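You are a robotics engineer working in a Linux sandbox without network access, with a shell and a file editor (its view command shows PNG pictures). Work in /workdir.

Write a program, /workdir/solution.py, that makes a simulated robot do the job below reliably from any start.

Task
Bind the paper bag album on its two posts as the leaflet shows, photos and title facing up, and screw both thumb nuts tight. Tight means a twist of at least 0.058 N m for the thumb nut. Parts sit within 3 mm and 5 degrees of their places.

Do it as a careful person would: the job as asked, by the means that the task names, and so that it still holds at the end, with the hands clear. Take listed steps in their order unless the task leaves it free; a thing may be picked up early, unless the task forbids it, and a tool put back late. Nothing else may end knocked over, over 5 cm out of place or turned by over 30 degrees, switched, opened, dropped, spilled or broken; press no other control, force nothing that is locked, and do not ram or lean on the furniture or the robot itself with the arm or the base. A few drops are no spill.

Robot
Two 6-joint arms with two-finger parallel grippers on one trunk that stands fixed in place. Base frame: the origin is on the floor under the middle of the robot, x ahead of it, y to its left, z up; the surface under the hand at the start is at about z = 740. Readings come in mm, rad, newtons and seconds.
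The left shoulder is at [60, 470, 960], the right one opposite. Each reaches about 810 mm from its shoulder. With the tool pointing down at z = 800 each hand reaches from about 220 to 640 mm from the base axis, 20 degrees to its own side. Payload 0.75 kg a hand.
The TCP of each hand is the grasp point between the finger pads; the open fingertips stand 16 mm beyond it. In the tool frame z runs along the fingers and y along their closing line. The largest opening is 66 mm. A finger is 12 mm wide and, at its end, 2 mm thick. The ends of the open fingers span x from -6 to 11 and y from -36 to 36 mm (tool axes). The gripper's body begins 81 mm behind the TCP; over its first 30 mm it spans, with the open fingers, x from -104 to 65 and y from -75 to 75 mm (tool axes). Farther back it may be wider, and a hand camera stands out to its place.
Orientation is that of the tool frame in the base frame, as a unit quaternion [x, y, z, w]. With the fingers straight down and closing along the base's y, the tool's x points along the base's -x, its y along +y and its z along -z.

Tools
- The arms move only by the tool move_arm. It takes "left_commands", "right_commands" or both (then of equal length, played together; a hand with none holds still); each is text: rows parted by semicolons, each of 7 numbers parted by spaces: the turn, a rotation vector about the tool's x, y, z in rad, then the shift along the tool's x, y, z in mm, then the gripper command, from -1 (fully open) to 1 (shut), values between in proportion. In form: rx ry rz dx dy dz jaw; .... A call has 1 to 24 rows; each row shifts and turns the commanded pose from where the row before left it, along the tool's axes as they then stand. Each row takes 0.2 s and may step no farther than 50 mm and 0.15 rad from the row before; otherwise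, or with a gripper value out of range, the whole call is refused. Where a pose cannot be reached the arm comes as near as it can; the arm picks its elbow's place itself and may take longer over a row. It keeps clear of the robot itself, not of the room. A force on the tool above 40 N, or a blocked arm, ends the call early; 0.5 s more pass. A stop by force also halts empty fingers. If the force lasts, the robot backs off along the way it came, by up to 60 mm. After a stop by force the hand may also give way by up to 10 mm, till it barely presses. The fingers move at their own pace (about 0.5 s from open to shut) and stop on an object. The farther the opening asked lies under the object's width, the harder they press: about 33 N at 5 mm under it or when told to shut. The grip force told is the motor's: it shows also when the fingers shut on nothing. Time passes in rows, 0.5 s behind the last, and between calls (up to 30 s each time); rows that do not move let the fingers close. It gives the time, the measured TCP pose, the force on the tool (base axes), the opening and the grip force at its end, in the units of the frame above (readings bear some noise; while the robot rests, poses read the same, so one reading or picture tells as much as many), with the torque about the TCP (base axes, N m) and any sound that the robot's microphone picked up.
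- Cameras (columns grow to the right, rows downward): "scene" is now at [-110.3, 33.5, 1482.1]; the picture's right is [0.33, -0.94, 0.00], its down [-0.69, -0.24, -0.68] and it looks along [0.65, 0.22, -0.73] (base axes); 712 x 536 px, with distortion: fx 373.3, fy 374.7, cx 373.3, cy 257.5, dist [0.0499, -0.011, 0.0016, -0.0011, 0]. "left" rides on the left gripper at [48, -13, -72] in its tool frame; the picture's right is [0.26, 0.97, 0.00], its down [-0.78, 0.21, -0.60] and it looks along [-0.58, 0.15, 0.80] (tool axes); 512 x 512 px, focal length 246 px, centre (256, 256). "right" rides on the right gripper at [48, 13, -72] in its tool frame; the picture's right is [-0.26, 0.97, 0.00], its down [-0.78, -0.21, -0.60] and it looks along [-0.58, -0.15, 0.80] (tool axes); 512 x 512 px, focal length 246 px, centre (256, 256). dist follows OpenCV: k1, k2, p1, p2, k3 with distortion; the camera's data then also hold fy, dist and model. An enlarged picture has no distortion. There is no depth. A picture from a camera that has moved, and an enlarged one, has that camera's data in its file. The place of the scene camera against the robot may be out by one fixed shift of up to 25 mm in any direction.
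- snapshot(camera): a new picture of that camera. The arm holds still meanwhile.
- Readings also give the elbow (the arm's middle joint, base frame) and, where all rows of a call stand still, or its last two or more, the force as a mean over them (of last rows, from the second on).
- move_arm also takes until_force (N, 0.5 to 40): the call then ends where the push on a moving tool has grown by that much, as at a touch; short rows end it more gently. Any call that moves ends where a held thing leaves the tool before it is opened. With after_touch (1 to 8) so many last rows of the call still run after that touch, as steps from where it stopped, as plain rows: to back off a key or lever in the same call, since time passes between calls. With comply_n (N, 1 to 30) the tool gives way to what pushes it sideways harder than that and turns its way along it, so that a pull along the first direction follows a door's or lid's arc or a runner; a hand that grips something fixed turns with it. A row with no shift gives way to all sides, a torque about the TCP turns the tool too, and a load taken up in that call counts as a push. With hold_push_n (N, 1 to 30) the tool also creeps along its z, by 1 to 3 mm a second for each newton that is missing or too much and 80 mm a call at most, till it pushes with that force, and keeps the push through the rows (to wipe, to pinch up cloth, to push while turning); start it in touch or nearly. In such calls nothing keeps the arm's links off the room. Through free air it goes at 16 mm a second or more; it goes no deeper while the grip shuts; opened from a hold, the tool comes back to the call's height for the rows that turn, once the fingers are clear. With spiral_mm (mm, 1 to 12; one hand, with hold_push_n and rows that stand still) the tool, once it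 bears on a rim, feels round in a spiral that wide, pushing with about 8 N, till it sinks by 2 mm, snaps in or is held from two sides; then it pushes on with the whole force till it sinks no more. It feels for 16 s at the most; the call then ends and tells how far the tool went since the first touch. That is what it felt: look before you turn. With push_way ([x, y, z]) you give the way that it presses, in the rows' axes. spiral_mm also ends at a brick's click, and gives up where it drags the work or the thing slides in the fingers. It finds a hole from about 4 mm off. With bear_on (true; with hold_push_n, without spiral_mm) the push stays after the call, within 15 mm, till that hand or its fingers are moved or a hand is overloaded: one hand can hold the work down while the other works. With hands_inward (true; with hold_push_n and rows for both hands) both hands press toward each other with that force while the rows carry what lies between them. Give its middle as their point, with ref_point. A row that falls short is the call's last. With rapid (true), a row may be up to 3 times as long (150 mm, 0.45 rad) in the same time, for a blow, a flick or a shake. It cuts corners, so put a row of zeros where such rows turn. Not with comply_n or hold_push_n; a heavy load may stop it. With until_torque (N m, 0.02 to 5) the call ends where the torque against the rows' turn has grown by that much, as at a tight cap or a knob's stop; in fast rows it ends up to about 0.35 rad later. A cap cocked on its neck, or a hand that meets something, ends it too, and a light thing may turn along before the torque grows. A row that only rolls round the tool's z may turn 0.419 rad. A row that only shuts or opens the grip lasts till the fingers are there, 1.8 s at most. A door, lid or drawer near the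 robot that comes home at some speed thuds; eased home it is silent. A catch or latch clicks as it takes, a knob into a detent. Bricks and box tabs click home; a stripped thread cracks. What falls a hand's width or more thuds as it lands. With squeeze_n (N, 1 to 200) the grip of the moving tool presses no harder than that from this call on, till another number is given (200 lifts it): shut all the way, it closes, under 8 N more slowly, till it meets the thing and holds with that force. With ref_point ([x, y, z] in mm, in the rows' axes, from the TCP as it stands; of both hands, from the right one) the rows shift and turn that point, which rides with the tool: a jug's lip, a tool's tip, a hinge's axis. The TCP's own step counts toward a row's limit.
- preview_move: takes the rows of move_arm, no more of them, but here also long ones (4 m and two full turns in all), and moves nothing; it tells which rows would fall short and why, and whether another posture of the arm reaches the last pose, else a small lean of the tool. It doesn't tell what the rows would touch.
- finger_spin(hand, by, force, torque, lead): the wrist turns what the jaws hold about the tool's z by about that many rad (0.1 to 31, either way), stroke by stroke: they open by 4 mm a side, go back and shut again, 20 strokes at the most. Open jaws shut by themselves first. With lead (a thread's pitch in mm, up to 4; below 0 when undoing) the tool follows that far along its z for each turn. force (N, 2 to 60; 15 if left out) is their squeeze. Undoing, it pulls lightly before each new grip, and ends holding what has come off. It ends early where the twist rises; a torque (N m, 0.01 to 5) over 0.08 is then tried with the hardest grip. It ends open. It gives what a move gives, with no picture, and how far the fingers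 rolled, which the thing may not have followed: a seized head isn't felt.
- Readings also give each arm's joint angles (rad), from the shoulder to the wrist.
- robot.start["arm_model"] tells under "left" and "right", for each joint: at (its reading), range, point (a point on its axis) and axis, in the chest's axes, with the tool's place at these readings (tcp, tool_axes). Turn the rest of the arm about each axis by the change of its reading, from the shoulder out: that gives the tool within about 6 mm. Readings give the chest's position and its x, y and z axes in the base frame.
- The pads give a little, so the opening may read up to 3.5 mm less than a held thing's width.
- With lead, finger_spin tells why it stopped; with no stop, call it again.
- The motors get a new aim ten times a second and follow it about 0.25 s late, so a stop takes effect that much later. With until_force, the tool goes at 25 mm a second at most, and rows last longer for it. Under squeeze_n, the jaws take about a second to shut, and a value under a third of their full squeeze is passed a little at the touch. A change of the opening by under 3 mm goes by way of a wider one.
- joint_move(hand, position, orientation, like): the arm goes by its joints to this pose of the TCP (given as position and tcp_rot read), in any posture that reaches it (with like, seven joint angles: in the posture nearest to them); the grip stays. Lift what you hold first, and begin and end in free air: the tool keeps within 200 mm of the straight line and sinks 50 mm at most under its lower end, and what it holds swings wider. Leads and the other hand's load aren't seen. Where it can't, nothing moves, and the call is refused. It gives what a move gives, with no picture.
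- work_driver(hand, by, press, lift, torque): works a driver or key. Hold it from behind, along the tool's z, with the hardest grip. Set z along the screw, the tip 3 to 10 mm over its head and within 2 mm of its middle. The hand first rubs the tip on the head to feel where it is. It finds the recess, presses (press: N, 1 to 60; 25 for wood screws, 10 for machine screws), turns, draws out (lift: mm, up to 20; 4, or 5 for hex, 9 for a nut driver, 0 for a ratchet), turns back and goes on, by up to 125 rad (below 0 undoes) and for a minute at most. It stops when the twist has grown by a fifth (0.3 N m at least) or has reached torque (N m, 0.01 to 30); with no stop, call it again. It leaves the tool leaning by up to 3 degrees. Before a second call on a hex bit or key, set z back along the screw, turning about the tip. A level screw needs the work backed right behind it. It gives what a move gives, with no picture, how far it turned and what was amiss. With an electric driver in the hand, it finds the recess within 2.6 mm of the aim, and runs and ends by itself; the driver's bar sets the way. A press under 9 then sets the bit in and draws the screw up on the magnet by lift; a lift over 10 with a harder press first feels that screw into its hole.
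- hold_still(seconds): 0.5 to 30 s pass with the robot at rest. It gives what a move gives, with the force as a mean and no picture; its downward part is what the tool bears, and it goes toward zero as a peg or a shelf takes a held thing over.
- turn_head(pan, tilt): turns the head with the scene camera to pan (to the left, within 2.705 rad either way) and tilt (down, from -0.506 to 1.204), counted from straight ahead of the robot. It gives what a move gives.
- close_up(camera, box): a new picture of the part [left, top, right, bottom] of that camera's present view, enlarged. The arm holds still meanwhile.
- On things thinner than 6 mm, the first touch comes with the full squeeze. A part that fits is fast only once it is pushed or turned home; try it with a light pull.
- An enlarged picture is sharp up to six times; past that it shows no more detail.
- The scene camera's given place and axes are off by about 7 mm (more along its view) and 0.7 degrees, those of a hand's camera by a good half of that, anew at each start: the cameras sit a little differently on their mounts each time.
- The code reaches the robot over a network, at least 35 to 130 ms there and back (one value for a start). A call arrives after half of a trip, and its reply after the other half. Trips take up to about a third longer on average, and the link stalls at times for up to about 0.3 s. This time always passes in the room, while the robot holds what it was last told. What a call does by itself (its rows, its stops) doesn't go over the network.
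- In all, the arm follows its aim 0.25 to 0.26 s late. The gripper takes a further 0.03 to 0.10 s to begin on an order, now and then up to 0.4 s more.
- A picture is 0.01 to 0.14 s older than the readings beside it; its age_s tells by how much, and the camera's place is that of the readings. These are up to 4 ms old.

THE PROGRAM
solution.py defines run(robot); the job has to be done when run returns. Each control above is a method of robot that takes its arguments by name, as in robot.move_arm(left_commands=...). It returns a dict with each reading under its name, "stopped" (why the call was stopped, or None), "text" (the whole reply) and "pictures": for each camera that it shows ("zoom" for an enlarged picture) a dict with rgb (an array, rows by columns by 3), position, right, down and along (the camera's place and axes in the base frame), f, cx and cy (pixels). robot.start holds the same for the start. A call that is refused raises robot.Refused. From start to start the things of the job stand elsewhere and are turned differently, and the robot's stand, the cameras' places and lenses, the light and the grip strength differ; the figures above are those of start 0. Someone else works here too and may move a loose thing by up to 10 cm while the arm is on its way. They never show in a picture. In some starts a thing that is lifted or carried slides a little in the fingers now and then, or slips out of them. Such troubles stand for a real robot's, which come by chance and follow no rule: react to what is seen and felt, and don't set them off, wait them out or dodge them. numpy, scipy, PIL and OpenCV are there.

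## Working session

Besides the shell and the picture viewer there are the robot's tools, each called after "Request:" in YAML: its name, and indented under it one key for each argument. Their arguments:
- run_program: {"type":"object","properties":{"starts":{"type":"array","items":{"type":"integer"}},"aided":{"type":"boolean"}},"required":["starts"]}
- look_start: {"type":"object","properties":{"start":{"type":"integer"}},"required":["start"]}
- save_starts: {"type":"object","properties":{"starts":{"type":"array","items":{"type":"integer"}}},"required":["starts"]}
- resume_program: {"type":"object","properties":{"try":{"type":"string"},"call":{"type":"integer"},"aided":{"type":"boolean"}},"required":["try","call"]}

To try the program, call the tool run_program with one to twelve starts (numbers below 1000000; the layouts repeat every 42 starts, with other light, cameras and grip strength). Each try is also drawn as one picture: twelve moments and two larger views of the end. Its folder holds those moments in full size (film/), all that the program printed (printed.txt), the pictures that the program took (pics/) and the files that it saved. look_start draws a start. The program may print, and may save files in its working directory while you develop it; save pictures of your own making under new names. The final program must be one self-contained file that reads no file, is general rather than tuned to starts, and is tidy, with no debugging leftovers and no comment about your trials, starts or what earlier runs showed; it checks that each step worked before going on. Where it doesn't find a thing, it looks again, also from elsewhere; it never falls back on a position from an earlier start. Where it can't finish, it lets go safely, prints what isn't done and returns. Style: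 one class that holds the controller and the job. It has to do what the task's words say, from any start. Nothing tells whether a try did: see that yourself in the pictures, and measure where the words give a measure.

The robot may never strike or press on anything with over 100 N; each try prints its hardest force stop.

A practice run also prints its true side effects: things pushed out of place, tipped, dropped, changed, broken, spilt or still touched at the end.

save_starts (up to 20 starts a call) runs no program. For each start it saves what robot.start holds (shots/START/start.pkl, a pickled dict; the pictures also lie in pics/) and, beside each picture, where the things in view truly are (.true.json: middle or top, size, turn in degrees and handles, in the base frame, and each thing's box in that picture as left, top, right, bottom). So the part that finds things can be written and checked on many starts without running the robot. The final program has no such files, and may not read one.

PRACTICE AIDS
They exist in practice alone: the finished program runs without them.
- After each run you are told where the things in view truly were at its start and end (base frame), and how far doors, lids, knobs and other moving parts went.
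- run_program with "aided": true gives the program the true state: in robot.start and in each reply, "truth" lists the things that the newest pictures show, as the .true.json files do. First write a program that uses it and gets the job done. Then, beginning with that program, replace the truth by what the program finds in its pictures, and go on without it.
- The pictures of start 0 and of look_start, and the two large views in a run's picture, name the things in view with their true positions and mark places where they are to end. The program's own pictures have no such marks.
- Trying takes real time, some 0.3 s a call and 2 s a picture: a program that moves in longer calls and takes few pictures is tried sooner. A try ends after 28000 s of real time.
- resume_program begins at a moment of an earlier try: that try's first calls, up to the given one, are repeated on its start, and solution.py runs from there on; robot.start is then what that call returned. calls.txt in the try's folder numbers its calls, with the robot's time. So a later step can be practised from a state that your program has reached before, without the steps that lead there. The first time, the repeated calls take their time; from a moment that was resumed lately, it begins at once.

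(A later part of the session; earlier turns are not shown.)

```bash
cd /workdir; cat src/75_loose* src/80_nuts* src/90_job*
```

```text
#FUNC
class Part:
    # ----------------------------------------------------------- loose things

    def choose(self, names, goal, direct=True):
        """The plan for the one of these loose things that is easiest to bring to a goal, if need be by a tight way."""
        for halts, self.caution, dearest in ((0, 1.0, 10), (2, 1.0, 1e3), (2, 0.2, 1e3), (2, -0.6, 1e3))[not direct:]:
            plans = [self.plan_carry(name, goal, halts, direct) for name in names]
            self.caution, plan = 1.0, min(plans, key=lambda plan: plan.cost, default=None)
            if plan is not None and plan.cost < dearest:
                return plan
        return None

    def approach(self, plan):
        """Brings the open hand over a loose thing and looks whether it still lies there."""
        arm, strip = plan.arm, plan.taken.kind == 'strip'
        self.park(self.other(arm))
        self.set_jaws(arm, plan.opening, 1)
        tcp, axes = tool_for(plan.taken, plan.wide)
        self.travel(arm, self.solve(arm, tcp + 35 * Z, axes))
        self.look(arm)
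        view = self.zoom(arm, self.outline_of(self.eye(arm), plan.taken)[:, 0], 12)
        seen, fit, share = self.see_loose(view, plan.taken, 5 if strip else 3, 0.06 * strip, [plan.name])
        if share < 0.3:
            return True
        plan.taken = seen
        if strip:
            return fit > 0.45 and self.is_white(view, seen)
        return fit > 0.28 and (norm(at_height(view, self.brass(view), seen.middle[2]) - seen.middle) < 10).any()

    def take(self, plan):
        """Grips a loose thing and lifts it; tells whether it is held."""
        arm, thing, point = plan.arm, plan.taken, plan.wide.middle
        tcp, axes = tool_for(thing, plan.wide)

        def height():
            return self.slopes(arm, point)[1][2] - thing.middle[2]

        self.glide(arm, tcp + 16 * Z, axes, pace=0.4)
        if height() < 28:
            self.settle(arm, thing.middle + 16 * Z, axes, point, 1.5, (-4, 4), tries=2)
            self.glide(arm, tcp + 2 * Z, axes, pace=0.2)
        if height() < 12:
            self.settle(arm, thing.middle, axes, point, 1.5, (0, 6), (0.04, 0.04, 0.03), tries=2)
            self.sink(arm, point, height() + (thing.kind == 'strip'))
        if height() > 8 or not 12 < self.grasp(arm, 14) < 23:
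            self.release(arm, plan.opening)
            return False
        self.attach(arm, thing)
        middle = plan.shut.middle + (arm.held.middle - point) * [1, 0, 1]
        arm.held = part(thing.kind, middle, arm.held.axes @ plan.wide.axes.T @ plan.shut.axes)
        self.glide(arm, tcp + (35 if tcp[2] < 800 else max(880 - tcp[2], 25)) * Z, axes, pace=0.4)
        return True

    def release(self, arm, width):
        """Opens the fingers and lifts them clear."""
        self.ungrasp(arm, width)
        tcp, _ = self.pose(arm)
        self.glide(arm, tcp + (35 if tcp[2] < 800 else max(890 - tcp[2], 25)) * Z, pace=0.5)

    def put_down(self, arm, place):
        tcp, axes = tool_for(place, arm.held)
        self.travel(arm, self.solve(arm, tcp + 35 * Z, axes))
        self.look(arm)
        self.glide(arm, tcp + 3 * Z, axes, pace=0.3)
        self.lower(arm, place.middle[2] - 0.5)
        self.release(arm, 26)

    def put_aside(self, arm):
        """Lays the held strip or nut on the free mat, wherever that is handiest."""
        grip = SimpleNamespace(middle=arm.held.middle[None], axes=arm.held.axes[None], opening=np.array([26.0]))
        found, side, held, arm.held = [], int(arm is self.right), arm.held, None
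        for place in self.resting_places(changed(held, axes=DOWN @ held.axes)):
            cost, axes = self.ways_to_hold(changed(place, middle=place.middle + 2 * Z), grip, [])
            found.append((cost[side, 0], changed(place, axes=axes[side, 0])))
        arm.held, (cost, place) = held, min(found, key=lambda each: each[0])
        if not np.isfinite(cost):
            raise Trouble('there is no place to put a %s down' % held.kind)
        self.put_down(arm, place)

    def carry(self, plan):
        """Takes a loose thing and, if the plan is only a first leg, puts it down again; tells whether it is held."""
        self.misses += 1
        try:
            taken = self.approach(plan) and self.take(plan)
        finally:
            del self.loose[plan.name]
        self.misses *= not taken
        if taken and not plan.final:
            self.put_down(plan.arm, plan.placed)
        return plan.arm.held is not None

    def fetch(self, goal, needed):
        """Takes a strip or a nut in a grip that suits the goal; gives the arm and the pose to give the thing there."""
        for attempt in range(8):
            if attempt or len(self.known(goal.kind)) < needed:
                self.search(goal.kind, needed)
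            names = self.known(goal.kind)
            plan = self.choose([name for name in names if self.loose[name].middle[2] > 800] or names, goal)
            if plan is None:
                raise Trouble('no loose %s was found within reach' % goal.kind)
            if self.carry(plan):
                return plan.arm, plan.placed
        raise Trouble('no %s could be taken' % goal.kind)

    def free_nuts(self, again):
        """Moves to the open mat any nut that the grown album would put out of reach."""
        goal = part('nut', [*self.posts[1, :2], STARTED])
        for _ in range(4):
            self.search('nut', 2)
            stack, self.things['stack'] = self.things['stack'], block(*ALBUM, 846)
            hemmed = [name for name in self.known('nut')
                      if self.loose[name].middle[0] > NEST[0][1] and self.plan_carry(name, goal, 2).cost > 14]
            self.things['stack'] = stack
            plan = self.choose(hemmed, goal, direct=False)
            if plan is None:
                return
            self.carry(plan)

    def bind_strip(self, needed, again):
        if again and self.watch_posts() == 'strip':
            return self.add_layer()
        arm, placed = self.fetch(self.seat('strip', TIPS - 4), needed)
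        if placed.axes[0, 0] < 0:
            arm.held.axes = arm.held.axes @ about(Z, np.pi)
        self.travel(arm, self.solve(arm, *tool_for(self.seat('strip', TIPS + 16), arm.held)))
        self.look(arm)
        self.thread(arm, arm, 0)
        self.glide(arm, *tool_for(self.seat('strip', min(self.top + 8, TIPS - 6)), arm.held), pace=0.25, learn=False)
        self.release(arm, 24)
        if arm is self.right:
            self.park(arm)
        if self.watch_posts() != 'strip':
            raise Trouble('a strip does not lie on the posts')
        self.add_layer()
# The height of a nut's middle when it rests on a post's tip, when it has sunk to the thread, and when it is tight.
PERCHED, STARTED, SEATED, LEAD = TIPS + 6.5, TIPS + 2.8, TIPS - 2.3, 0.8
# While it is turned: the pads' height, how much lower they are told to go to touch the cover and to press it,
# and the step of a stroke.
GRIPPED, TOUCH, PRESS, STEP = TIPS - 0.5, 4.0, 11.0, np.pi / 36
#FUNC
class Part:
    # --------------------------------------------------------------- the nuts

    def fix_post(self, view, index):
        tip = self.posts[index]
        pixels, fit = self.sightings(view, self.post_outline(view, tip, TIPS - self.top), tip, 3.5, 1)
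        if fit.sum() < 0.25:
            raise Trouble('a post was not seen')
        self.posts[index] = at_height(view, pixels[0], TIPS)

    def fix_nut(self, arm, view):
        """Finds where the held nut is, by the hand's own camera."""
        nut, found = self.carried(arm), []
        view = shrunk(view, 2)
        for rise in np.arange(-3.0, 3.1):
            guess = changed(nut, middle=nut.middle + rise * unit(view.p - nut.middle))
            pixels, fit = self.sightings(view, self.outline_of(view, guess), guess.middle, 6, 1)
            found += [(worth - 0.004 * rise ** 2, at_height(view, pixel, guess.middle[2])) for pixel, worth in zip(pixels, fit)]
        fit, middle = max(found, key=lambda each: each[0], default=(0, None))
        if fit < 0.2:
            raise Trouble('the held nut was not seen')
        self.attach(arm, changed(nut, middle=middle))

    def set_nut(self, arm, index, axes):
        """Lowers the held nut onto a post, till it rests on the thread."""
        back = -17 * unit((axes @ arm.held.axes.T)[:, 0] * [1, 1, 0])

        def over(z, aside=0):
            return part('nut', np.r_[self.posts[index, :2], z] + aside, axes)

        self.travel(arm, self.solve(arm, *tool_for(over(PERCHED + 14, back), arm.held)))
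        for attempt in range(5):
            self.look(arm)
            self.align(arm, over(PERCHED, back), within=2.5, above=(4, 10), tries=2)
            view = self.zoom(arm, [self.posts[index], self.carried(arm).middle], 15)
            self.fix_post(view, index)
            self.fix_nut(arm, view)
            self.align(arm, over(PERCHED), within=0.6, above=(2.5, 9), tries=8)
            self.lower(arm, STARTED - 0.5)
            self.lower(arm, STARTED - 1.5)
            self.fix_nut(arm, self.zoom(arm, [self.carried(arm).middle], 15))
            miss = self.carried(arm).middle - over(STARTED).middle
            if norm(miss[:2]) < 1.3 and miss[2] < 2.2:
                return self.release(arm, 28)
            self.glide(arm, self.pose(arm)[0] + 12 * Z, pace=0.2, learn=False)
        raise Trouble('a nut did not go onto its post')

    def plan_stroke(self, middle, without):
        """The arm, and the tool's axes along the handiest stroke that turns a nut down."""
        found = []
        for tilt in np.radians([20, -20, 28, -28, 36, -36, 44, -44, -51]):
            axes = about(Z, -STEP * np.arange(108)) @ about(X, np.pi) @ about(Y, tilt)
            tcp = middle - axes @ PAD
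            for arm in self.arms:
                cost = self.reach_cost(arm, tcp, axes, 28, without)
                cost[1:][abs(np.diff(self.solve(arm, tcp, axes), axis=0)).max(1) > 0.25] = np.inf
                for length in (9, 18):
                    worst = np.lib.stride_tricks.sliding_window_view(cost, length + 1).max(1)
                    first = worst.argmin()
                    found.append((np.log(length) - 1.2 * abs(tilt) - 0.12 * worst[first], arm, axes[first:first + length + 1]))
        worth, arm, axes = max(found, key=lambda each: each[0])
        if not np.isfinite(worth):
            raise Trouble('a nut cannot be turned from anywhere')
        return arm, axes

    def turn_nut(self, arm, middle, axes, hard):
        """One stroke and the way back, with the fingertips on the cover.

        It tells whether the nut stood still, which shows as its ribs pry the fingers open.
        """
        def postures(depth, some):
            return self.solve(arm, middle - np.outer(depth, Z) - some @ PAD, some)

        widths, depth = [self.grasp(arm, 6)], PRESS + 3 * hard
        if not 14 < widths[0] < 20:
            raise Trouble('a nut is not on its post')
        if hard:
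            self.follow(arm, postures(depth, axes[:1]), learn=False)
            widths = [self.set_jaws(arm, 0, 3, squeeze_n=200)]
        for some in np.array_split(axes[1:], 3 if hard else 1):
            self.follow(arm, postures(depth, some), 0.5 if hard else 0.9, learn=False)
            widths.append(self.width(arm))
        self.set_jaws(arm, 27, 1)
        back = axes[np.r_[len(axes) - 1:-1:-1, 0, 0]]
        self.follow(arm, postures(np.r_[np.zeros(len(axes)), TOUCH / 2, TOUCH], back), 1.15, learn=False)
        return np.ptp(widths) > 0.55

    def screw_nut(self, index, turns):
        """Runs a nut down its post with a light grip, then turns it with the hardest; tells whether it came fast."""
        middle = np.r_[self.posts[index, :2], GRIPPED]
        arm, axes = self.plan_stroke(middle, ['post%d' % index, 'stack'])
        self.park(self.other(arm))
        self.set_jaws(arm, 27, 1)
        tcp = middle - axes[0] @ PAD
        self.travel(arm, self.solve(arm, tcp + 32 * Z, axes[0]))
        self.look(arm)
        self.glide(arm, tcp + 18 * Z, axes[0], pace=0.4)
        self.settle(arm, tcp + 18 * Z, axes[0], np.zeros(3), 1.5, (-3, 3), tries=3)
        self.glide(arm, tcp - TOUCH * Z, axes[0], pace=0.2, learn=False)
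        light, still, lead = round(turns * 2 * np.pi / STEP / (len(axes) - 1)), 0, np.zeros(3)
        for count in range(light + 24):
            lead = np.clip(lead + 0.4 * (middle - self.slopes(arm, PAD)[1]) * [1, 1, 0], -3, 3)
            if count < light:
                self.turn_nut(arm, middle + lead, axes, False)
            else:
                still = still + 1 if self.turn_nut(arm, middle + lead, axes[:10], True) else 0
            if still == 3:
                break
        self.release(arm, 27)
        return still == 3

    def nut_height(self, index):
        """The height of the nut on a post, as a slanting look shows it; None if there is no nut."""
        nut = part('nut', [*self.posts[index, :2], SEATED + 2])
        arm, _ = self.look_at([nut.middle + 7 * Z], 150, ['post0', 'post1'], unit(Z + 0.9 * Y))
        if arm is None:
            raise Trouble('a post cannot be looked at')
        view = shrunk(self.zoom(arm, [nut.middle], 25), 2)
        pixels, fit = self.sightings(view, self.outline_of(view, nut), nut.middle, 6, 1)
        if fit.sum() < 0.3:
            return None
        way = rays(view, pixels[0])
        middle = view.p + way * ((nut.middle - view.p)[:2] @ way[:2]) / (way[:2] @ way[:2])
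        return middle[2] if norm((middle - nut.middle)[:2]) < 3 else None

    def fasten(self, index, again):
        """Puts a nut on a post and screws it tight."""
        height = self.nut_height(index) if again else None
        if height is None:
            arm, placed = self.fetch(part('nut', [*self.posts[index, :2], STARTED]), 1 + index)
            self.set_nut(arm, index, placed.axes)
            height = STARTED
        self.things['post%d' % index] = box([*self.posts[index, :2], TIPS], [9, 9, 10])
        firm = self.screw_nut(index, (height - SEATED) / LEAD + 0.6)
        height = self.nut_height(index)
        if not firm or height is None or height > SEATED + 2.5:
            raise Trouble('a nut did not come tight')
#FUNC
class Part:
    # ----------------------------------------------------------------- the job

    def prepare(self, again):
        """Finds the board and what lies on it, and learns how the arms stand to it."""
        if self.slots is None:
            self.things = {'table': block((200, 900), (-900, 900), 890)}
            for arm in self.arms:
                arm.state[ORIGIN] = 0
                self.take_up(arm)
            for arm in self.arms:
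                self.park(arm)
            origin = self.find_board()
            for arm in self.arms:
                arm.state[ORIGIN] = origin
            self.furnish(origin)
            self.slots = self.order_of_slots()
        self.survey()
        for arm in (self.right, self.left):
            self.park(self.other(arm))
            self.calibrate(arm)

    def draw_back(self):
        """Lifts the hands into free air, lays aside a strip or a nut that they hold, and parks them."""
        for arm in self.arms:
            if arm.held is None and arm.jaw > 0.9:
                self.ungrasp(arm, 27)
            tcp, _ = self.pose(arm)
            if tcp[2] < 890 or arm.held is not None and arm.held.kind == 'sheet':
                self.glide(arm, tcp + np.clip(900 - tcp[2], 45, 60) * Z, pace=0.3, learn=False)
        for arm in sorted(self.arms, key=lambda arm: arm.held is not None):
            if arm.held is not None and arm.held.kind != 'sheet':
                self.put_aside(arm)
            self.park(arm)

    def achieve(self, step, *arguments):
        """Does a step; after a mishap it draws back, and the step looks how far it has got and goes on."""
        for again in range(5):
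            try:
                if again:
                    self.draw_back()
                return step(*arguments, again)
            except Exception:
                if again == 4:
                    raise

    def let_go(self):
        """Leaves both hands empty and clear of the work."""
        self.draw_back()
        if self.right.held is not None:
            self.return_sheet()
            self.park(self.right)

    def work(self):
        steps = [('finding the parts', self.prepare), ('finding the nuts', self.free_nuts)]
        for i, colour in enumerate(PAGES):
            steps += [('the %s page' % colour, self.bind_sheet, i), ('spacer strip %d' % (i + 1), self.bind_strip, 4 - i)]
        steps += [('the front cover', self.bind_sheet, 4), ('the far nut', self.fasten, 1), ('the near nut', self.fasten, 0)]
        try:
            while steps:
                self.achieve(*steps[0][1:])
                del steps[0]
        except Exception as trouble:
            print('Not done: %s (%s).' % (', '.join(step[0] for step in steps), trouble))
        try:
            self.let_go()
        except Exception as trouble:
            print('The hands could not be brought clear (%s).' % trouble)
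#TAIL
def run(robot):
    AlbumBinder(robot).work()
```

```bash
cd /workdir; cat src/40_match* src/45_survey*
```

```text
HOLE, SPAN, POST, TIPS = 3.13, 70.0, 2.5, 850.0
# A nut's radius at some heights over its middle.
NUT_SHAPE = ((-6.5, 9.0), (4.3, 9.0), (5.8, 8.5), (7.3, 4.5), (7.5, 0.1))
#FUNC
def ring(middle, radius, axes=np.eye(3), count=24):
    """Points and tangents round a circle."""
    angle = np.arange(count) * 2 * np.pi / count
    out = np.stack([np.cos(angle), np.sin(angle), 0 * angle], 1) @ axes.T
    return np.stack([middle + radius * out, np.cross(axes[:, 2], out)], 1)


def stroke(start, end, count):
    """Points and tangents along a straight edge."""
    return np.stack([np.linspace(start, end, count), [unit(np.subtract(end, start))] * count], 1)


def rectangle(x, y, z, spacing):
    """Points and tangents round a level rectangle."""
    ends = np.array([[x[i], y[j], z] for i, j in ((0, 0), (1, 0), (1, 1), (0, 1), (0, 0))], float)
    return np.vstack([stroke(a, b, int(norm(b - a) / spacing) + 3)[1:-1] for a, b in zip(ends, ends[1:])])


def holes(thing):
    """The middles of the two holes in the upper face of a sheet or a strip."""
    return thing.middle[..., None, :] + np.array([[-SPAN / 2, 0, 2], [SPAN / 2, 0, 2]]) @ np.swapaxes(thing.axes, -1, -2)
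class Part:
    # ------------------------------------------------------ matching outlines

    @staticmethod
    def edges(view, blur=1.2):
        """For each pixel, how clearly an edge runs through it and which way it faces."""
        if view.edges is None:
            logs = np.log(cv2.GaussianBlur(view.rgb.astype(np.float32), (0, 0), blur) + 25)
            dx, dy = cv2.Sobel(logs, -1, 1, 0) / 8, cv2.Sobel(logs, -1, 0, 1) / 8
            xx, xy, yy = (dx * dx).sum(-1), (dx * dy).sum(-1), (dy * dy).sum(-1)
            size = np.sqrt(xx + yy) + 1e-6
            clear = size / (size + 3 * np.median(size) + 0.01) * size / cv2.dilate(size, np.ones((3, 3), np.uint8))
            view.edges = np.dstack([xx - yy, 2 * xy]) * (clear / size ** 2)[..., None]
        return view.edges

    def match(self, view, outline, reach):
        """How well an outline fits the picture when shifted by up to so many pixels each way."""
        edges = np.pad(self.edges(view), ((2 * reach + 1,) * 2,) * 2 + ((0, 0),))
        pixels = project(view, outline[:, 0])
        along = project(view, outline[:, 0] + 0.1 * outline[:, 1]) - pixels
        facing = 2 * np.arctan2(along[:, 0], -along[:, 1])
        score, size = np.zeros((2 * reach + 1,) * 2, np.float32), np.array(view.rgb.shape[1::-1])
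        for (u, v), angle in zip(np.round(np.clip(pixels, -reach - 1, size + reach)).astype(int) + reach + 1, facing):
            patch = edges[v:v + 2 * reach + 1, u:u + 2 * reach + 1]
            score += np.maximum(patch[..., 0] * np.cos(angle) + patch[..., 1] * np.sin(angle), 0)
        return cv2.GaussianBlur(score / len(outline), (0, 0), 0.8)

    def sightings(self, view, outline, middle, reach, count=6):
        """The pixels where an outline's middle may be, within so many mm, and how well each fits."""
        reach = int(reach * view.f / ((middle - view.p) @ view.R[:, 2])) + 2
        score = self.match(view, outline, reach)
        peak = score >= cv2.dilate(score, np.ones((5, 5), np.uint8))
        peak[[0, -1]] = peak[:, [0, -1]] = False
        v, u = np.nonzero(peak)
        best = np.argsort(-score[v, u])[:count]
        v, u = v[best], u[best]
        top = score[v, u]
        fine = [0.5 * (low - high) / np.minimum(low + high - 2 * top, -1e-6)
                for low, high in ((score[v, u - 1], score[v, u + 1]), (score[v - 1, u], score[v + 1, u]))]
        return project(view, middle) + np.c_[u + fine[0], v + fine[1]] - reach, top

    @staticmethod
    def post_outline(view, tip, length):
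        toward = unit((view.p - tip) * [1, 1, 0] + 1e-6)
        side = POST * np.cross(Z, toward)
        rim = ring(tip - Z, POST, count=20)
        slope = norm((view.p - tip)[:2]) / (view.p - tip)[2]
        count = int(np.clip(slope * min(length, 14) * 2, 1, 14))
        parts = [ring(tip, 1.45, count=10), rim[((rim[:, 0] - tip) @ toward < 0.3) | (slope < 0.25)]]
        return np.vstack(parts + [stroke(tip + out - 1.5 * Z, tip + out - min(length, 14) * Z, count)
                                  for out in (side, -side)])

    def see_posts(self, view, reach=3.0):
        """The tips of both posts as this picture shows them, and how well they fit."""
        found = []
        for tip in self.posts:
            pixels, fit = self.sightings(view, self.post_outline(view, tip, TIPS - self.top), tip, reach)
            found.append((at_height(view, pixels, TIPS), fit))
        (first, fit_first), (second, fit_second) = found
        apart = second - first[:, None]
        fit = (fit_first[:, None] + fit_second) / 2 * np.exp(-((norm(apart) - SPAN) / 1.2) ** 2 - (apart[..., 1] / 4) ** 2)
        i, j = np.unravel_index(fit.argmax(), fit.shape)
        return np.array([first[i], second[j]]), fit[i, j]

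    def see_holes(self, view, thing, pivot, spread, reach):
        """The pose of a sheet or strip by its two holes, and how well they fit.

        The spread tells how far it may be shifted along its own axes and turned about them at the pivot.
        """
        def moved(change):
            axes = thing.axes @ turn(change[..., 3:])
            middle = pivot + change[..., :3] @ thing.axes.T + axes @ ((thing.middle - pivot) @ thing.axes)
            return changed(thing, middle=middle, axes=axes)

        def slopes(change):
            pixels = project(view, holes(moved(change + np.vstack([np.zeros(6), np.diag(spread) * 1e-3])))).reshape(7, 4)
            return pixels[0], (pixels[1:] - pixels[0]).T / 1e-3

        (first, fit_first), (second, fit_second) = [self.sightings(view, ring(hole, HOLE, thing.axes), hole, reach, 12)
                                                    for hole in holes(thing)]
        i, j = lattice(range(len(first)), range(len(second))).astype(int).T
        seen, noise = np.c_[first[i], second[j]], (0.2 * view.f / norm(thing.middle - view.p)) ** 2 * np.eye(4)
        pixels, slope = slopes(np.zeros(6))
        odd = (np.linalg.solve(slope @ slope.T + 4 * noise, (seen - pixels).T).T * (seen - pixels)).sum(1)
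        fit, found = np.sqrt(fit_first[i] * fit_second[j]) * np.exp(-odd / 60), [(thing, 0.0)]
        for pair in np.argsort(-fit)[:8]:
            change = np.zeros(6)
            for _ in range(3):
                pixels, slope = slopes(change)
                miss = seen[pair] - pixels + slope @ (change / spread)
                change = spread * (slope.T @ np.linalg.solve(slope @ slope.T + noise, miss))
            found.append((moved(change), np.sqrt(fit[pair] * self.spine_fit(view, moved(change)))))
        return max(found, key=lambda each: each[1])

    def spine_fit(self, view, thing):
        """How clearly the straight edges that run beside the holes of a sheet or a strip are seen."""
        def best(gaps):
            points = thing.middle + lattice(gaps, np.arange(-48, 49, 4), [2])[:, [1, 0, 2]] @ thing.axes.T
            points = points.reshape(len(gaps), -1, 3)
            seen = in_view(view, points, 3)
            return ((self.support(view, points, thing.axes[:, 0]) * seen).sum(1) / np.maximum(seen.sum(1), 8)).max()

        if thing.kind == 'sheet':
            return best(np.arange(7, 13.6, 0.4))
        return min(best(side * np.arange(6.8, 9.3, 0.3)) for side in (-1, 1))

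    @staticmethod
    def outline_of(view, thing):
        """The edges that a strip or a nut shows to a camera."""
        if thing.kind == 'strip':
            a, b, c, d = thing.middle + (STRIP * [[-1, -1, 1], [1, -1, 1], [1, 1, 1], [-1, 1, 1]]) @ thing.axes.T
            return np.vstack([stroke(a, b, 22)[1:-1], stroke(b, c, 7)[1:-1], stroke(c, d, 22)[1:-1], stroke(d, a, 7)[1:-1]]
                             + [ring(hole, HOLE, thing.axes, 12) for hole in holes(thing)])
        skin = np.vstack([ring(thing.middle + z * thing.axes[:, 2], r, thing.axes, 40)[:, 0] for z, r in NUT_SHAPE])
        hull = skin[cv2.convexHull(project(view, skin).astype(np.float32), returnPoints=False)[:, 0]]
        hull = np.vstack([hull, hull[:1]])
        length = np.r_[0, np.cumsum(norm(np.diff(project(view, hull), axis=0)))]
        marks = np.linspace(0, length[-1], 48, endpoint=False)
        points = np.stack([np.interp(marks, length, column) for column in hull.T], 1)
        along = np.diff(hull, axis=0)[np.searchsorted(length, marks, 'right') - 1]
        return np.stack([points, unit(along)], 1)

    def visible(self, view, points, without=()):
        """Which points the camera has a free view of."""
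        lines = points[:, None] + np.arange(4, 160, 4)[:, None] * unit(view.p - points)[:, None]
        free = in_view(view, points, 3) & (distances(lines, self.obstacles(without)) > 0).all(1)
        if view.arm is not None:
            arm = self.left if view.arm == 'left' else self.right
            free &= self.unhidden(arm, project(self.eye(arm), points), self.width(arm)) > 2
        return free

    def support(self, view, points, tangents):
        """How clearly edges run through these points in these directions."""
        pixels = project(view, points)
        along = project(view, points + 0.1 * tangents) - pixels
        facing = 2 * np.arctan2(along[..., 0], -along[..., 1])
        edges = cv2.remap(self.edges(view), pixels.reshape(-1, pixels.shape[-2], 2).astype(np.float32), None,
                          cv2.INTER_LINEAR).reshape(pixels.shape)
        return np.maximum(edges[..., 0] * np.cos(facing) + edges[..., 1] * np.sin(facing), 0)

    def see_loose(self, view, thing, reach, swing, without=()):
        """Shifts and turns a lying strip or nut till it fits the picture; gives the fit and the share in view."""
        grain = norm(thing.middle - view.p) / view.f
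        for step in (max(reach / 14, grain), grain / 3):
            outline = self.outline_of(view, thing)
            seen = self.visible(view, outline[:, 0], without)
            if seen.sum() < 10:
                return thing, 0.0, 0.0
            shifts = np.linspace(-reach, reach, 2 * int(reach / step) + 3)
            swings = np.linspace(-swing, swing, 2 * int(swing * 40 / step) + 1) * (swing * 40 >= step)
            moves = lattice(shifts, shifts, swings)
            turned = about(Z, moves[:, 2]).transpose(0, 2, 1)
            points = (outline[seen, 0] - thing.middle) @ turned + (thing.middle + moves * [1, 1, 0])[:, None]
            fit = self.support(view, points, outline[seen, 1] @ turned).mean(1)
            best = (fit * (1 - 0.03 * norm(moves[:, :2]) / reach)).argmax()
            thing = changed(thing, middle=thing.middle + moves[best] * [1, 1, 0], axes=turned[best].T @ thing.axes)
            reach, swing = 1.5 * step, min(swing, 1.5 * step / 40)
        return thing, fit[best], seen.mean()

    def fix_fingers(self, arm):
        """Corrects the camera's seat by where it sees the open fingertips."""
        tcp, axes = self.pose(arm)
        corners = np.array([[10.3, 10.75, 0], [6.8, 3.75, 16], [6.8, 0, 16], [-1.2, 0, 16], [-5.2, 0.25, 0]])
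        corners = (corners + OPENING / 2 * Y) * np.array([[[1, -1, 1]], [[1, 1, 1]]])
        tips = corners[:, 2:4].mean(1)
        view = self.zoom(arm, tcp + tips @ axes.T, 16)
        view = changed(view, p=(view.p - tcp) @ axes, R=axes.T @ view.R)
        found = [self.sightings(view, np.vstack([stroke(a, b, 14), stroke(c, d, 10), stroke(d, e, 14)]), tip, 13, 1)
                 for (a, b, c, d, e), tip in zip(corners, tips)]
        if min(fit[0] for _, fit in found) < 0.4:
            return False
        seen, state, doubt = np.ravel([pixels for pixels, _ in found]), arm.state, arm.doubt
        for _ in range(3):
            pixels = np.array([project(changed(view, p=arm.camera.p + near[SEAT], R=turn(near[SEAT_TURN]) @ arm.camera.R),
                                       tips).ravel() for near in arm.state + np.vstack([np.zeros(26), 1e-5 * np.eye(26)])])
            slope = (pixels[1:] - pixels[0]).T / 1e-5
            miss = seen - pixels[0] + slope @ (arm.state - state)
            arm.state, arm.doubt = state, doubt
            if miss @ np.linalg.solve(slope @ doubt @ slope.T + 2 * np.eye(4), miss) > 25:
                return False
            self.update(arm, slope, miss, np.eye(4) / 0.5)
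        return True
# The pages in the order of the leaflet, each with its red and blue against its green, beyond the mat's.
PAGES = {'red': (1.13, -0.34), 'green': (-0.28, -0.8), 'yellow': (0.27, -1.5), 'blue': (-0.37, 0.33)}
# Places that the nest, the rack or the board's edge may hide from the scene camera.
HIDDEN = ((145, 10), (165, 160), (150, -140), (110, 350), (-60, 370), (40, -130), (30, -330), (-150, -250), (-170, 60))
#FUNC
def tint_of(view):
    """For each pixel, the logs of its red and blue over its green, beyond those of the mat."""
    logs = np.log(cv2.GaussianBlur(view.rgb.astype(np.float32), (0, 0), 1.0) + 8)
    return (logs[..., [0, 2]] - logs[..., 1:2] - view.mat_tint).astype(np.float32)


def disc(diameter):
    return cv2.getStructuringElement(cv2.MORPH_ELLIPSE, (int(diameter) | 1,) * 2)


def lying_height(axis):
    """How high a nut's middle is over what it rests on."""
    return max(radius * norm(axis[:2]) - z * axis[2] for z, radius in NUT_SHAPE)
class Part:
    # ------------------------------------------------------ finding the things

    def scene(self, points):
        """An enlarged picture of the scene camera that shows these points."""
        pixels, size = project(self.head, points), self.head.rgb.shape[1::-1]
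        window = np.clip(np.r_[pixels.min(0) - 4, pixels.max(0) + 4], 0, [*size, *size]).round().astype(int)
        view = self.view_of(self.call('close_up', camera='scene', box=window.tolist())['pictures']['zoom'])
        return changed(self.head, rgb=view.rgb, f=view.f, c=view.c, edges=None)

    def find_board(self):
        """Finds the board, and the scene camera's place over it."""
        for pan in (None, 0.0, 0.35, -0.35):
            if pan is not None:
                self.call('turn_head', pan=pan, tilt=0.8)
            self.head = told = self.view_of(self.call('snapshot', camera='scene')['pictures']['scene'])
            wide = shrunk(self.scene(lattice([200, 750], [-480, 600], [MAT])), 2.5)
            shift, _ = self.slide_camera(wide, -lattice(np.arange(330, 620, 4), np.arange(-300, 350, 4), [0]))
            self.head = changed(told, p=told.p + shift)
            found = self.locate(self.scene(lattice([-205, 205], [-115, 155], [MAT])), 0.035, 35)
            if found is not None and self.count_squares(found):
                self.head = changed(told, p=found.p, R=found.R, mat_tint=found.mat_tint)
                return (told.p - found.p - shift) * [0.5, 0.5, 0]
        raise Trouble('the board was not found')

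    def order_of_slots(self):
        """The rack's slots in the order in which their sheets are bound."""
        view = self.scene(lattice([-130, 130], [RACK - 60, RACK + 60], [760, 890]))
        patches = np.array([lattice([x - 4], RACK + np.arange(15, 46, 5), np.arange(850, 871, 5)) for x in SLOTS[:4]])
        seen = np.median(cv2.remap(tint_of(view), project(view, patches).astype(np.float32), None, cv2.INTER_LINEAR), 1)
        order = [int(norm(seen - tint).argmin()) for tint in PAGES.values()]
        if len(set(order)) < 4:
            raise Trouble('the four pages were not told apart')
        return order + [4]

    def brass(self, view):
        """The pixels at the middles of the brass blobs that are about as large as a nut, glare and all."""
        tint, grain = tint_of(view), self.grain(view)
        mask = (tint[..., 1] + 1.3 * tint[..., 0] < -0.25) & (tint[..., 1] < -0.5) & (tint[..., 0] > 0.05)
        middles = []
        for blobs in (mask, mask | (view.rgb[..., 1] > 235)):
            blobs = cv2.morphologyEx(blobs.astype(np.uint8), cv2.MORPH_CLOSE, disc(2 / grain))
            for contour in cv2.findContours(blobs, cv2.RETR_EXTERNAL, cv2.CHAIN_APPROX_NONE)[0]:
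                middle, sides, _ = cv2.minAreaRect(contour)
                sides = np.array(sides) * ((at_height(view, middle, MAT) - view.p) @ view.R[:, 2]) / view.f
                u, v, width, height = cv2.boundingRect(contour)
                if sides.min() > 4.5 and 11 < sides.max() < 38 and mask[v:v + height, u:u + width].any():
                    middles.append(middle)
        return np.reshape(middles, (-1, 2))

    @staticmethod
    def grain(view):
        """The size of a pixel on the mat, in the middle of the picture."""
        return min(norm(at_height(view, np.array(view.rgb.shape[1::-1]) / 2, MAT) - view.p), 1000) / view.f

    def floors(self, view, pixel, height):
        """The places on the album, the mat or the table where a thing so high may be if it shows at a pixel."""
        on_album, on_mat, on_table = [at_height(view, pixel, z + height) for z in (self.top, MAT, TABLE)]
        beyond_mat = [(abs(place[:2]) - BOARD).max() for place in (on_mat, on_table)]
        fits = [(abs(on_album[:2] - [40, 0]) < [62, 70]).all() and norm((self.posts - on_album)[:, :2]).min() > 11,
                beyond_mat[0] < 3 and distances(on_mat, self.things['nest']) > 2, 3 < beyond_mat[1] < 90]
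        return [place for place, fit in zip((on_album, on_mat, on_table), fits) if fit]

    def spot_nuts(self, view, ceiling):
        for pixel in self.brass(view):
            for place in self.floors(view, pixel, NUT[2]):
                if self.visible(view, place[None] + 6 * Z, [*self.loose, 'board'])[0]:
                    if place[2] < ceiling:
                        yield part('nut', place), 0.5
                    break

    def spot_strips(self, view):
        """Strips by their two holes: dark spots in white."""
        step, spots = 0.7, lattice(np.arange(-230, 231, 10), np.arange(-410, 431, 10), [MAT + 4])
        spots = spots[in_view(view, spots) & (norm(spots - view.p) < 2.5 * (view.p[2] - MAT))]
        if not len(spots):
            return
        corner, size = spots.min(0) - [10, 10, 0], np.ptp(spots, axis=0)[:2] / step + 30
        grey, tint = [flatten(view, image, corner, step * X, step * Y, size)
                      for image in (np.log(view.rgb.astype(np.float32).mean(-1) + 12), norm(tint_of(view)))]
        grey = cv2.GaussianBlur(grey, (0, 0), 1.0)
        dark = cv2.GaussianBlur(np.minimum(cv2.morphologyEx(grey, cv2.MORPH_BLACKHAT, disc(10 / step)), 0.5), (0, 0), 2.5)
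        pale = cv2.GaussianBlur((tint < 0.3).astype(np.float32), (0, 0), 5) > 0.6
        v, u = np.nonzero((dark >= cv2.dilate(dark, disc(8 / step))) & (dark > 0.12) & pale)
        points = corner + np.c_[u, v, 0 * u] * step
        points = points[self.visible(view, points + 10 * Z, [*self.loose, 'board'])]
        for i, j in zip(*np.nonzero(np.triu(abs(norm(points - points[:, None]) - 74) < 14))):
            pixels = project(view, points[[i, j]])
            middles = self.floors(view, pixels.mean(0), 4) + [at_height(view, pixels.mean(0), 772.0)]
            fits = []
            for middle in middles:
                ends = at_height(view, pixels, middle[2])
                along = ends[1] - ends[0]
                on_rails = abs(ends[:, 0].mean() - np.mean(RAILS)) < 15 and abs(along[0]) > 55 and middle[1] > RAIL_ENDS[0]
                if abs(norm(along) - SPAN) < 3 and (middle[2] == 772) == on_rails:
                    strip = part('strip', ends.mean(0) - 2 * Z, about(Z, np.arctan2(along[1], along[0])))
                    fits.append(self.see_loose(view, strip, 2, 0.03, [*self.loose, 'rail0', 'rail1']))
            strip, fit, share = max(fits, key=lambda found: found[1], default=(None, 0, 0))
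            if fit > 0.5 and share > 0.4 and self.is_white(view, strip):
                yield strip, fit * share

    def is_white(self, view, strip):
        """Whether a strip's face is evenly pale, and no darker than what lies beside it."""
        points = strip.middle + lattice(np.delete(np.arange(-49, 50, 7), [2, 12]), [-12, -4, 4, 12], [2]) @ strip.axes.T
        seen = self.visible(view, points, [*self.loose, 'rail0', 'rail1']).reshape(-1, 4)[:, 1:3].all(1)
        pixels = project(view, points).reshape(-1, 4, 2).astype(np.float32)
        grey = np.log(cv2.remap(view.rgb, pixels, None, cv2.INTER_LINEAR).mean(-1) + 12)[seen]
        tint = norm(cv2.remap(tint_of(view), pixels, None, cv2.INTER_LINEAR))[seen]
        good = (tint[:, 1:3] < 0.35).all(1) & (grey[:, 1:3].min(1) > grey[:, [0, 3]].min(1) + 0.04)
        return seen.sum() > 3 and good.mean() > 0.6

    def note_loose(self, view, ceiling=800):
        """Enters the loose strips and nuts that a picture shows; higher than the ceiling, brass may be print."""
        for thing, worth in [*self.spot_strips(view), *self.spot_nuts(view, ceiling)]:
            thing.worth = worth
            same = [name for name, other in self.loose.items() if other.kind == thing.kind
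                    and norm(other.middle - thing.middle) < 26
                    and (thing.kind == 'nut' or abs((other.middle - thing.middle) @ thing.axes[:, 1]) < 14)]
            if not same or self.loose[same[0]].worth < worth:
                self.loose[same[0] if same else '%s%d' % (thing.kind, next(self.numbers))] = thing

    def survey(self):
        """Finds the loose things anew with the scene camera."""
        for arm in self.arms:
            self.park(arm)
        inspected = [self.loose[name] for name in self.known('nut')]
        self.loose = {name: thing for name, thing in self.loose.items()
                      if not self.visible(self.head, thing.middle[None], [name])[0]}
        for y in (-250, 20, 290):
            self.note_loose(self.scene(lattice([-205, 205], [y - 135, y + 135], [745])))
        for name, thing in self.loose.items():
            if thing.kind == 'nut':
                self.loose[name] = next((nut for nut in inspected if norm(nut.middle - thing.middle) < 5), thing)

    @staticmethod
    def bore(view, nut):
        """How sharp a step the picture has round the hole in a nut's underside."""
        mouths = nut.middle + lattice(*[np.linspace(-0.9, 0.9, 7)] * 2, [-NUT[2]]) @ nut.axes.T
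        points = mouths[:, None, None] + [ring(0, 2.6 + out, nut.axes)[:, 0] for out in (-0.9, -0.3, 0.3, 0.9)]
        pixels = project(view, points).reshape(-1, 24, 2).astype(np.float32)
        grey = np.log(cv2.remap(view.rgb, pixels, None, cv2.INTER_LINEAR).mean(-1) + 12).reshape(-1, 4, 24)
        return abs(grey[:, 2] - grey[:, 1] - (grey[:, 3] - grey[:, 0]) / 3).mean(1).max()

    def see_nut(self, view, name):
        """How a nut lies, by its outline and its hole in a close picture; None if it isn't there."""
        pixels = self.brass(view)
        if not len(pixels):
            return None
        pixel = pixels[norm(pixels - project(view, self.loose[name].middle)).argmin()]
        coarse = shrunk(view, max(0.25 / self.grain(view), 1))

        def fitted(floor, tilt, heading):
            axes = about(Z, heading) @ about(Y, tilt)
            guess = part('nut', at_height(view, pixel, floor + lying_height(axes[:, 2])), axes)
            seen, fit = self.sightings(coarse, self.outline_of(coarse, guess), guess.middle, 4, 1)
            middle = at_height(coarse, seen[0], guess.middle[2]) if len(fit) else guess.middle
            return changed(guess, middle=middle, floor=floor, lie=np.array([tilt, heading]),
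                           facing=unit(view.p - middle) @ axes[:, 2],
                           worth=1 + fit.sum() * (1 if abs(np.sin(2 * tilt)) < 0.01 else 0.9))

        def best_of(nuts):
            return max(nuts, key=lambda found: found.worth, default=None)

        nuts = []
        for place in self.floors(view, pixel, NUT[2]):
            may_lean = distances(place, self.obstacles([name, 'table'] + ['board', 'nest', 'stack', *BRACKETS] * int(place[2] > MAT))) < 14
            tilts = np.radians([30, 50, 70, 90, 115, 145] if may_lean else [90])
            nuts += [fitted(place[2] - NUT[2], *lie) for lie in [(0, 0), (np.pi, 0), *lattice(tilts, np.arange(24) * np.pi / 12)]]
        best = best_of(nuts)
        if best is None or best.worth < (1.4 if best.floor > 800 else 1.3):
            return None
        if abs(best.facing) > 0.55:
            open_end = self.bore(view, best_of(found for found in nuts if found.facing < -0.3) or best) > 0.2
            best = best_of(found for found in nuts if (found.facing < 0) == open_end)
        if abs(np.sin(best.lie[0])) > 0.01:
            tilts = [0] if abs(np.cos(best.lie[0])) < 0.01 else np.arange(-2, 3) * 0.08
            best = best_of(fitted(best.floor, *lie) for lie in best.lie + lattice(tilts, np.arange(-3, 4) * 0.05))
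        return best

    def look_at(self, points, distance, without=(), toward=Z):
        """Sets a hand's camera before these points; gives its arm and its picture, or None twice."""
        for arm in sorted(self.arms, key=lambda arm: norm(np.mean(points, 0) + arm.state[ORIGIN] - arm.shoulder)):
            self.park(self.other(arm))
            posture = self.viewpoint(arm, points, distance, toward, 0.8, without)
            if posture is not None:
                self.travel(arm, posture)
                return arm, self.look(arm)
        return None, None

    def inspect(self, name):
        """Looks at a nut from close by, and at one of its ends, to learn how it lies; forgets it if it isn't there."""
        toward = unit(Z - 0.3 * X)
        for attempt in range(3):
            arm, _ = self.look_at([self.loose[name].middle + 7 * Z], 130 + 30 * attempt, [name, 'board'], toward)
            if arm is not None:
                nut = self.see_nut(self.zoom(arm, [self.loose[name].middle], 34), name)
                if nut is None:
                    break
                self.loose[name], end = nut, nut.axes[:, 2] * [1, 1, 0]
                if abs(nut.facing) > 0.55:
                    break
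                toward = unit(Z + 1.3 * end * (-1) ** (attempt + ((self.shoulder(arm) - nut.middle) @ end < 0)))
        if self.loose[name].worth < 1:
            del self.loose[name]

    def known(self, kind):
        """The names of the loose strips, or of the nuts that have been inspected."""
        return [name for name, thing in self.loose.items() if thing.kind == kind and (kind == 'strip' or thing.worth > 1)]

    def search(self, kind, needed):
        """Looks for strips or nuts till so many are known: with the scene camera, then wherever that can't see."""
        self.survey()
        for spot in [None, *[[x, y, MAT + 8] for x, y in HIDDEN], [40, 0, self.top + 8]]:
            if spot is not None:
                arm, view = self.look_at([spot], 230, self.loose)
                if arm is not None:
                    self.note_loose(view, spot[2] + 20 if kind == 'nut' else 800)
            for name, thing in list(self.loose.items()):
                if kind == thing.kind == 'nut' and thing.worth < 1:
                    self.inspect(name)
            if len(self.known(kind)) >= needed:
                return
```

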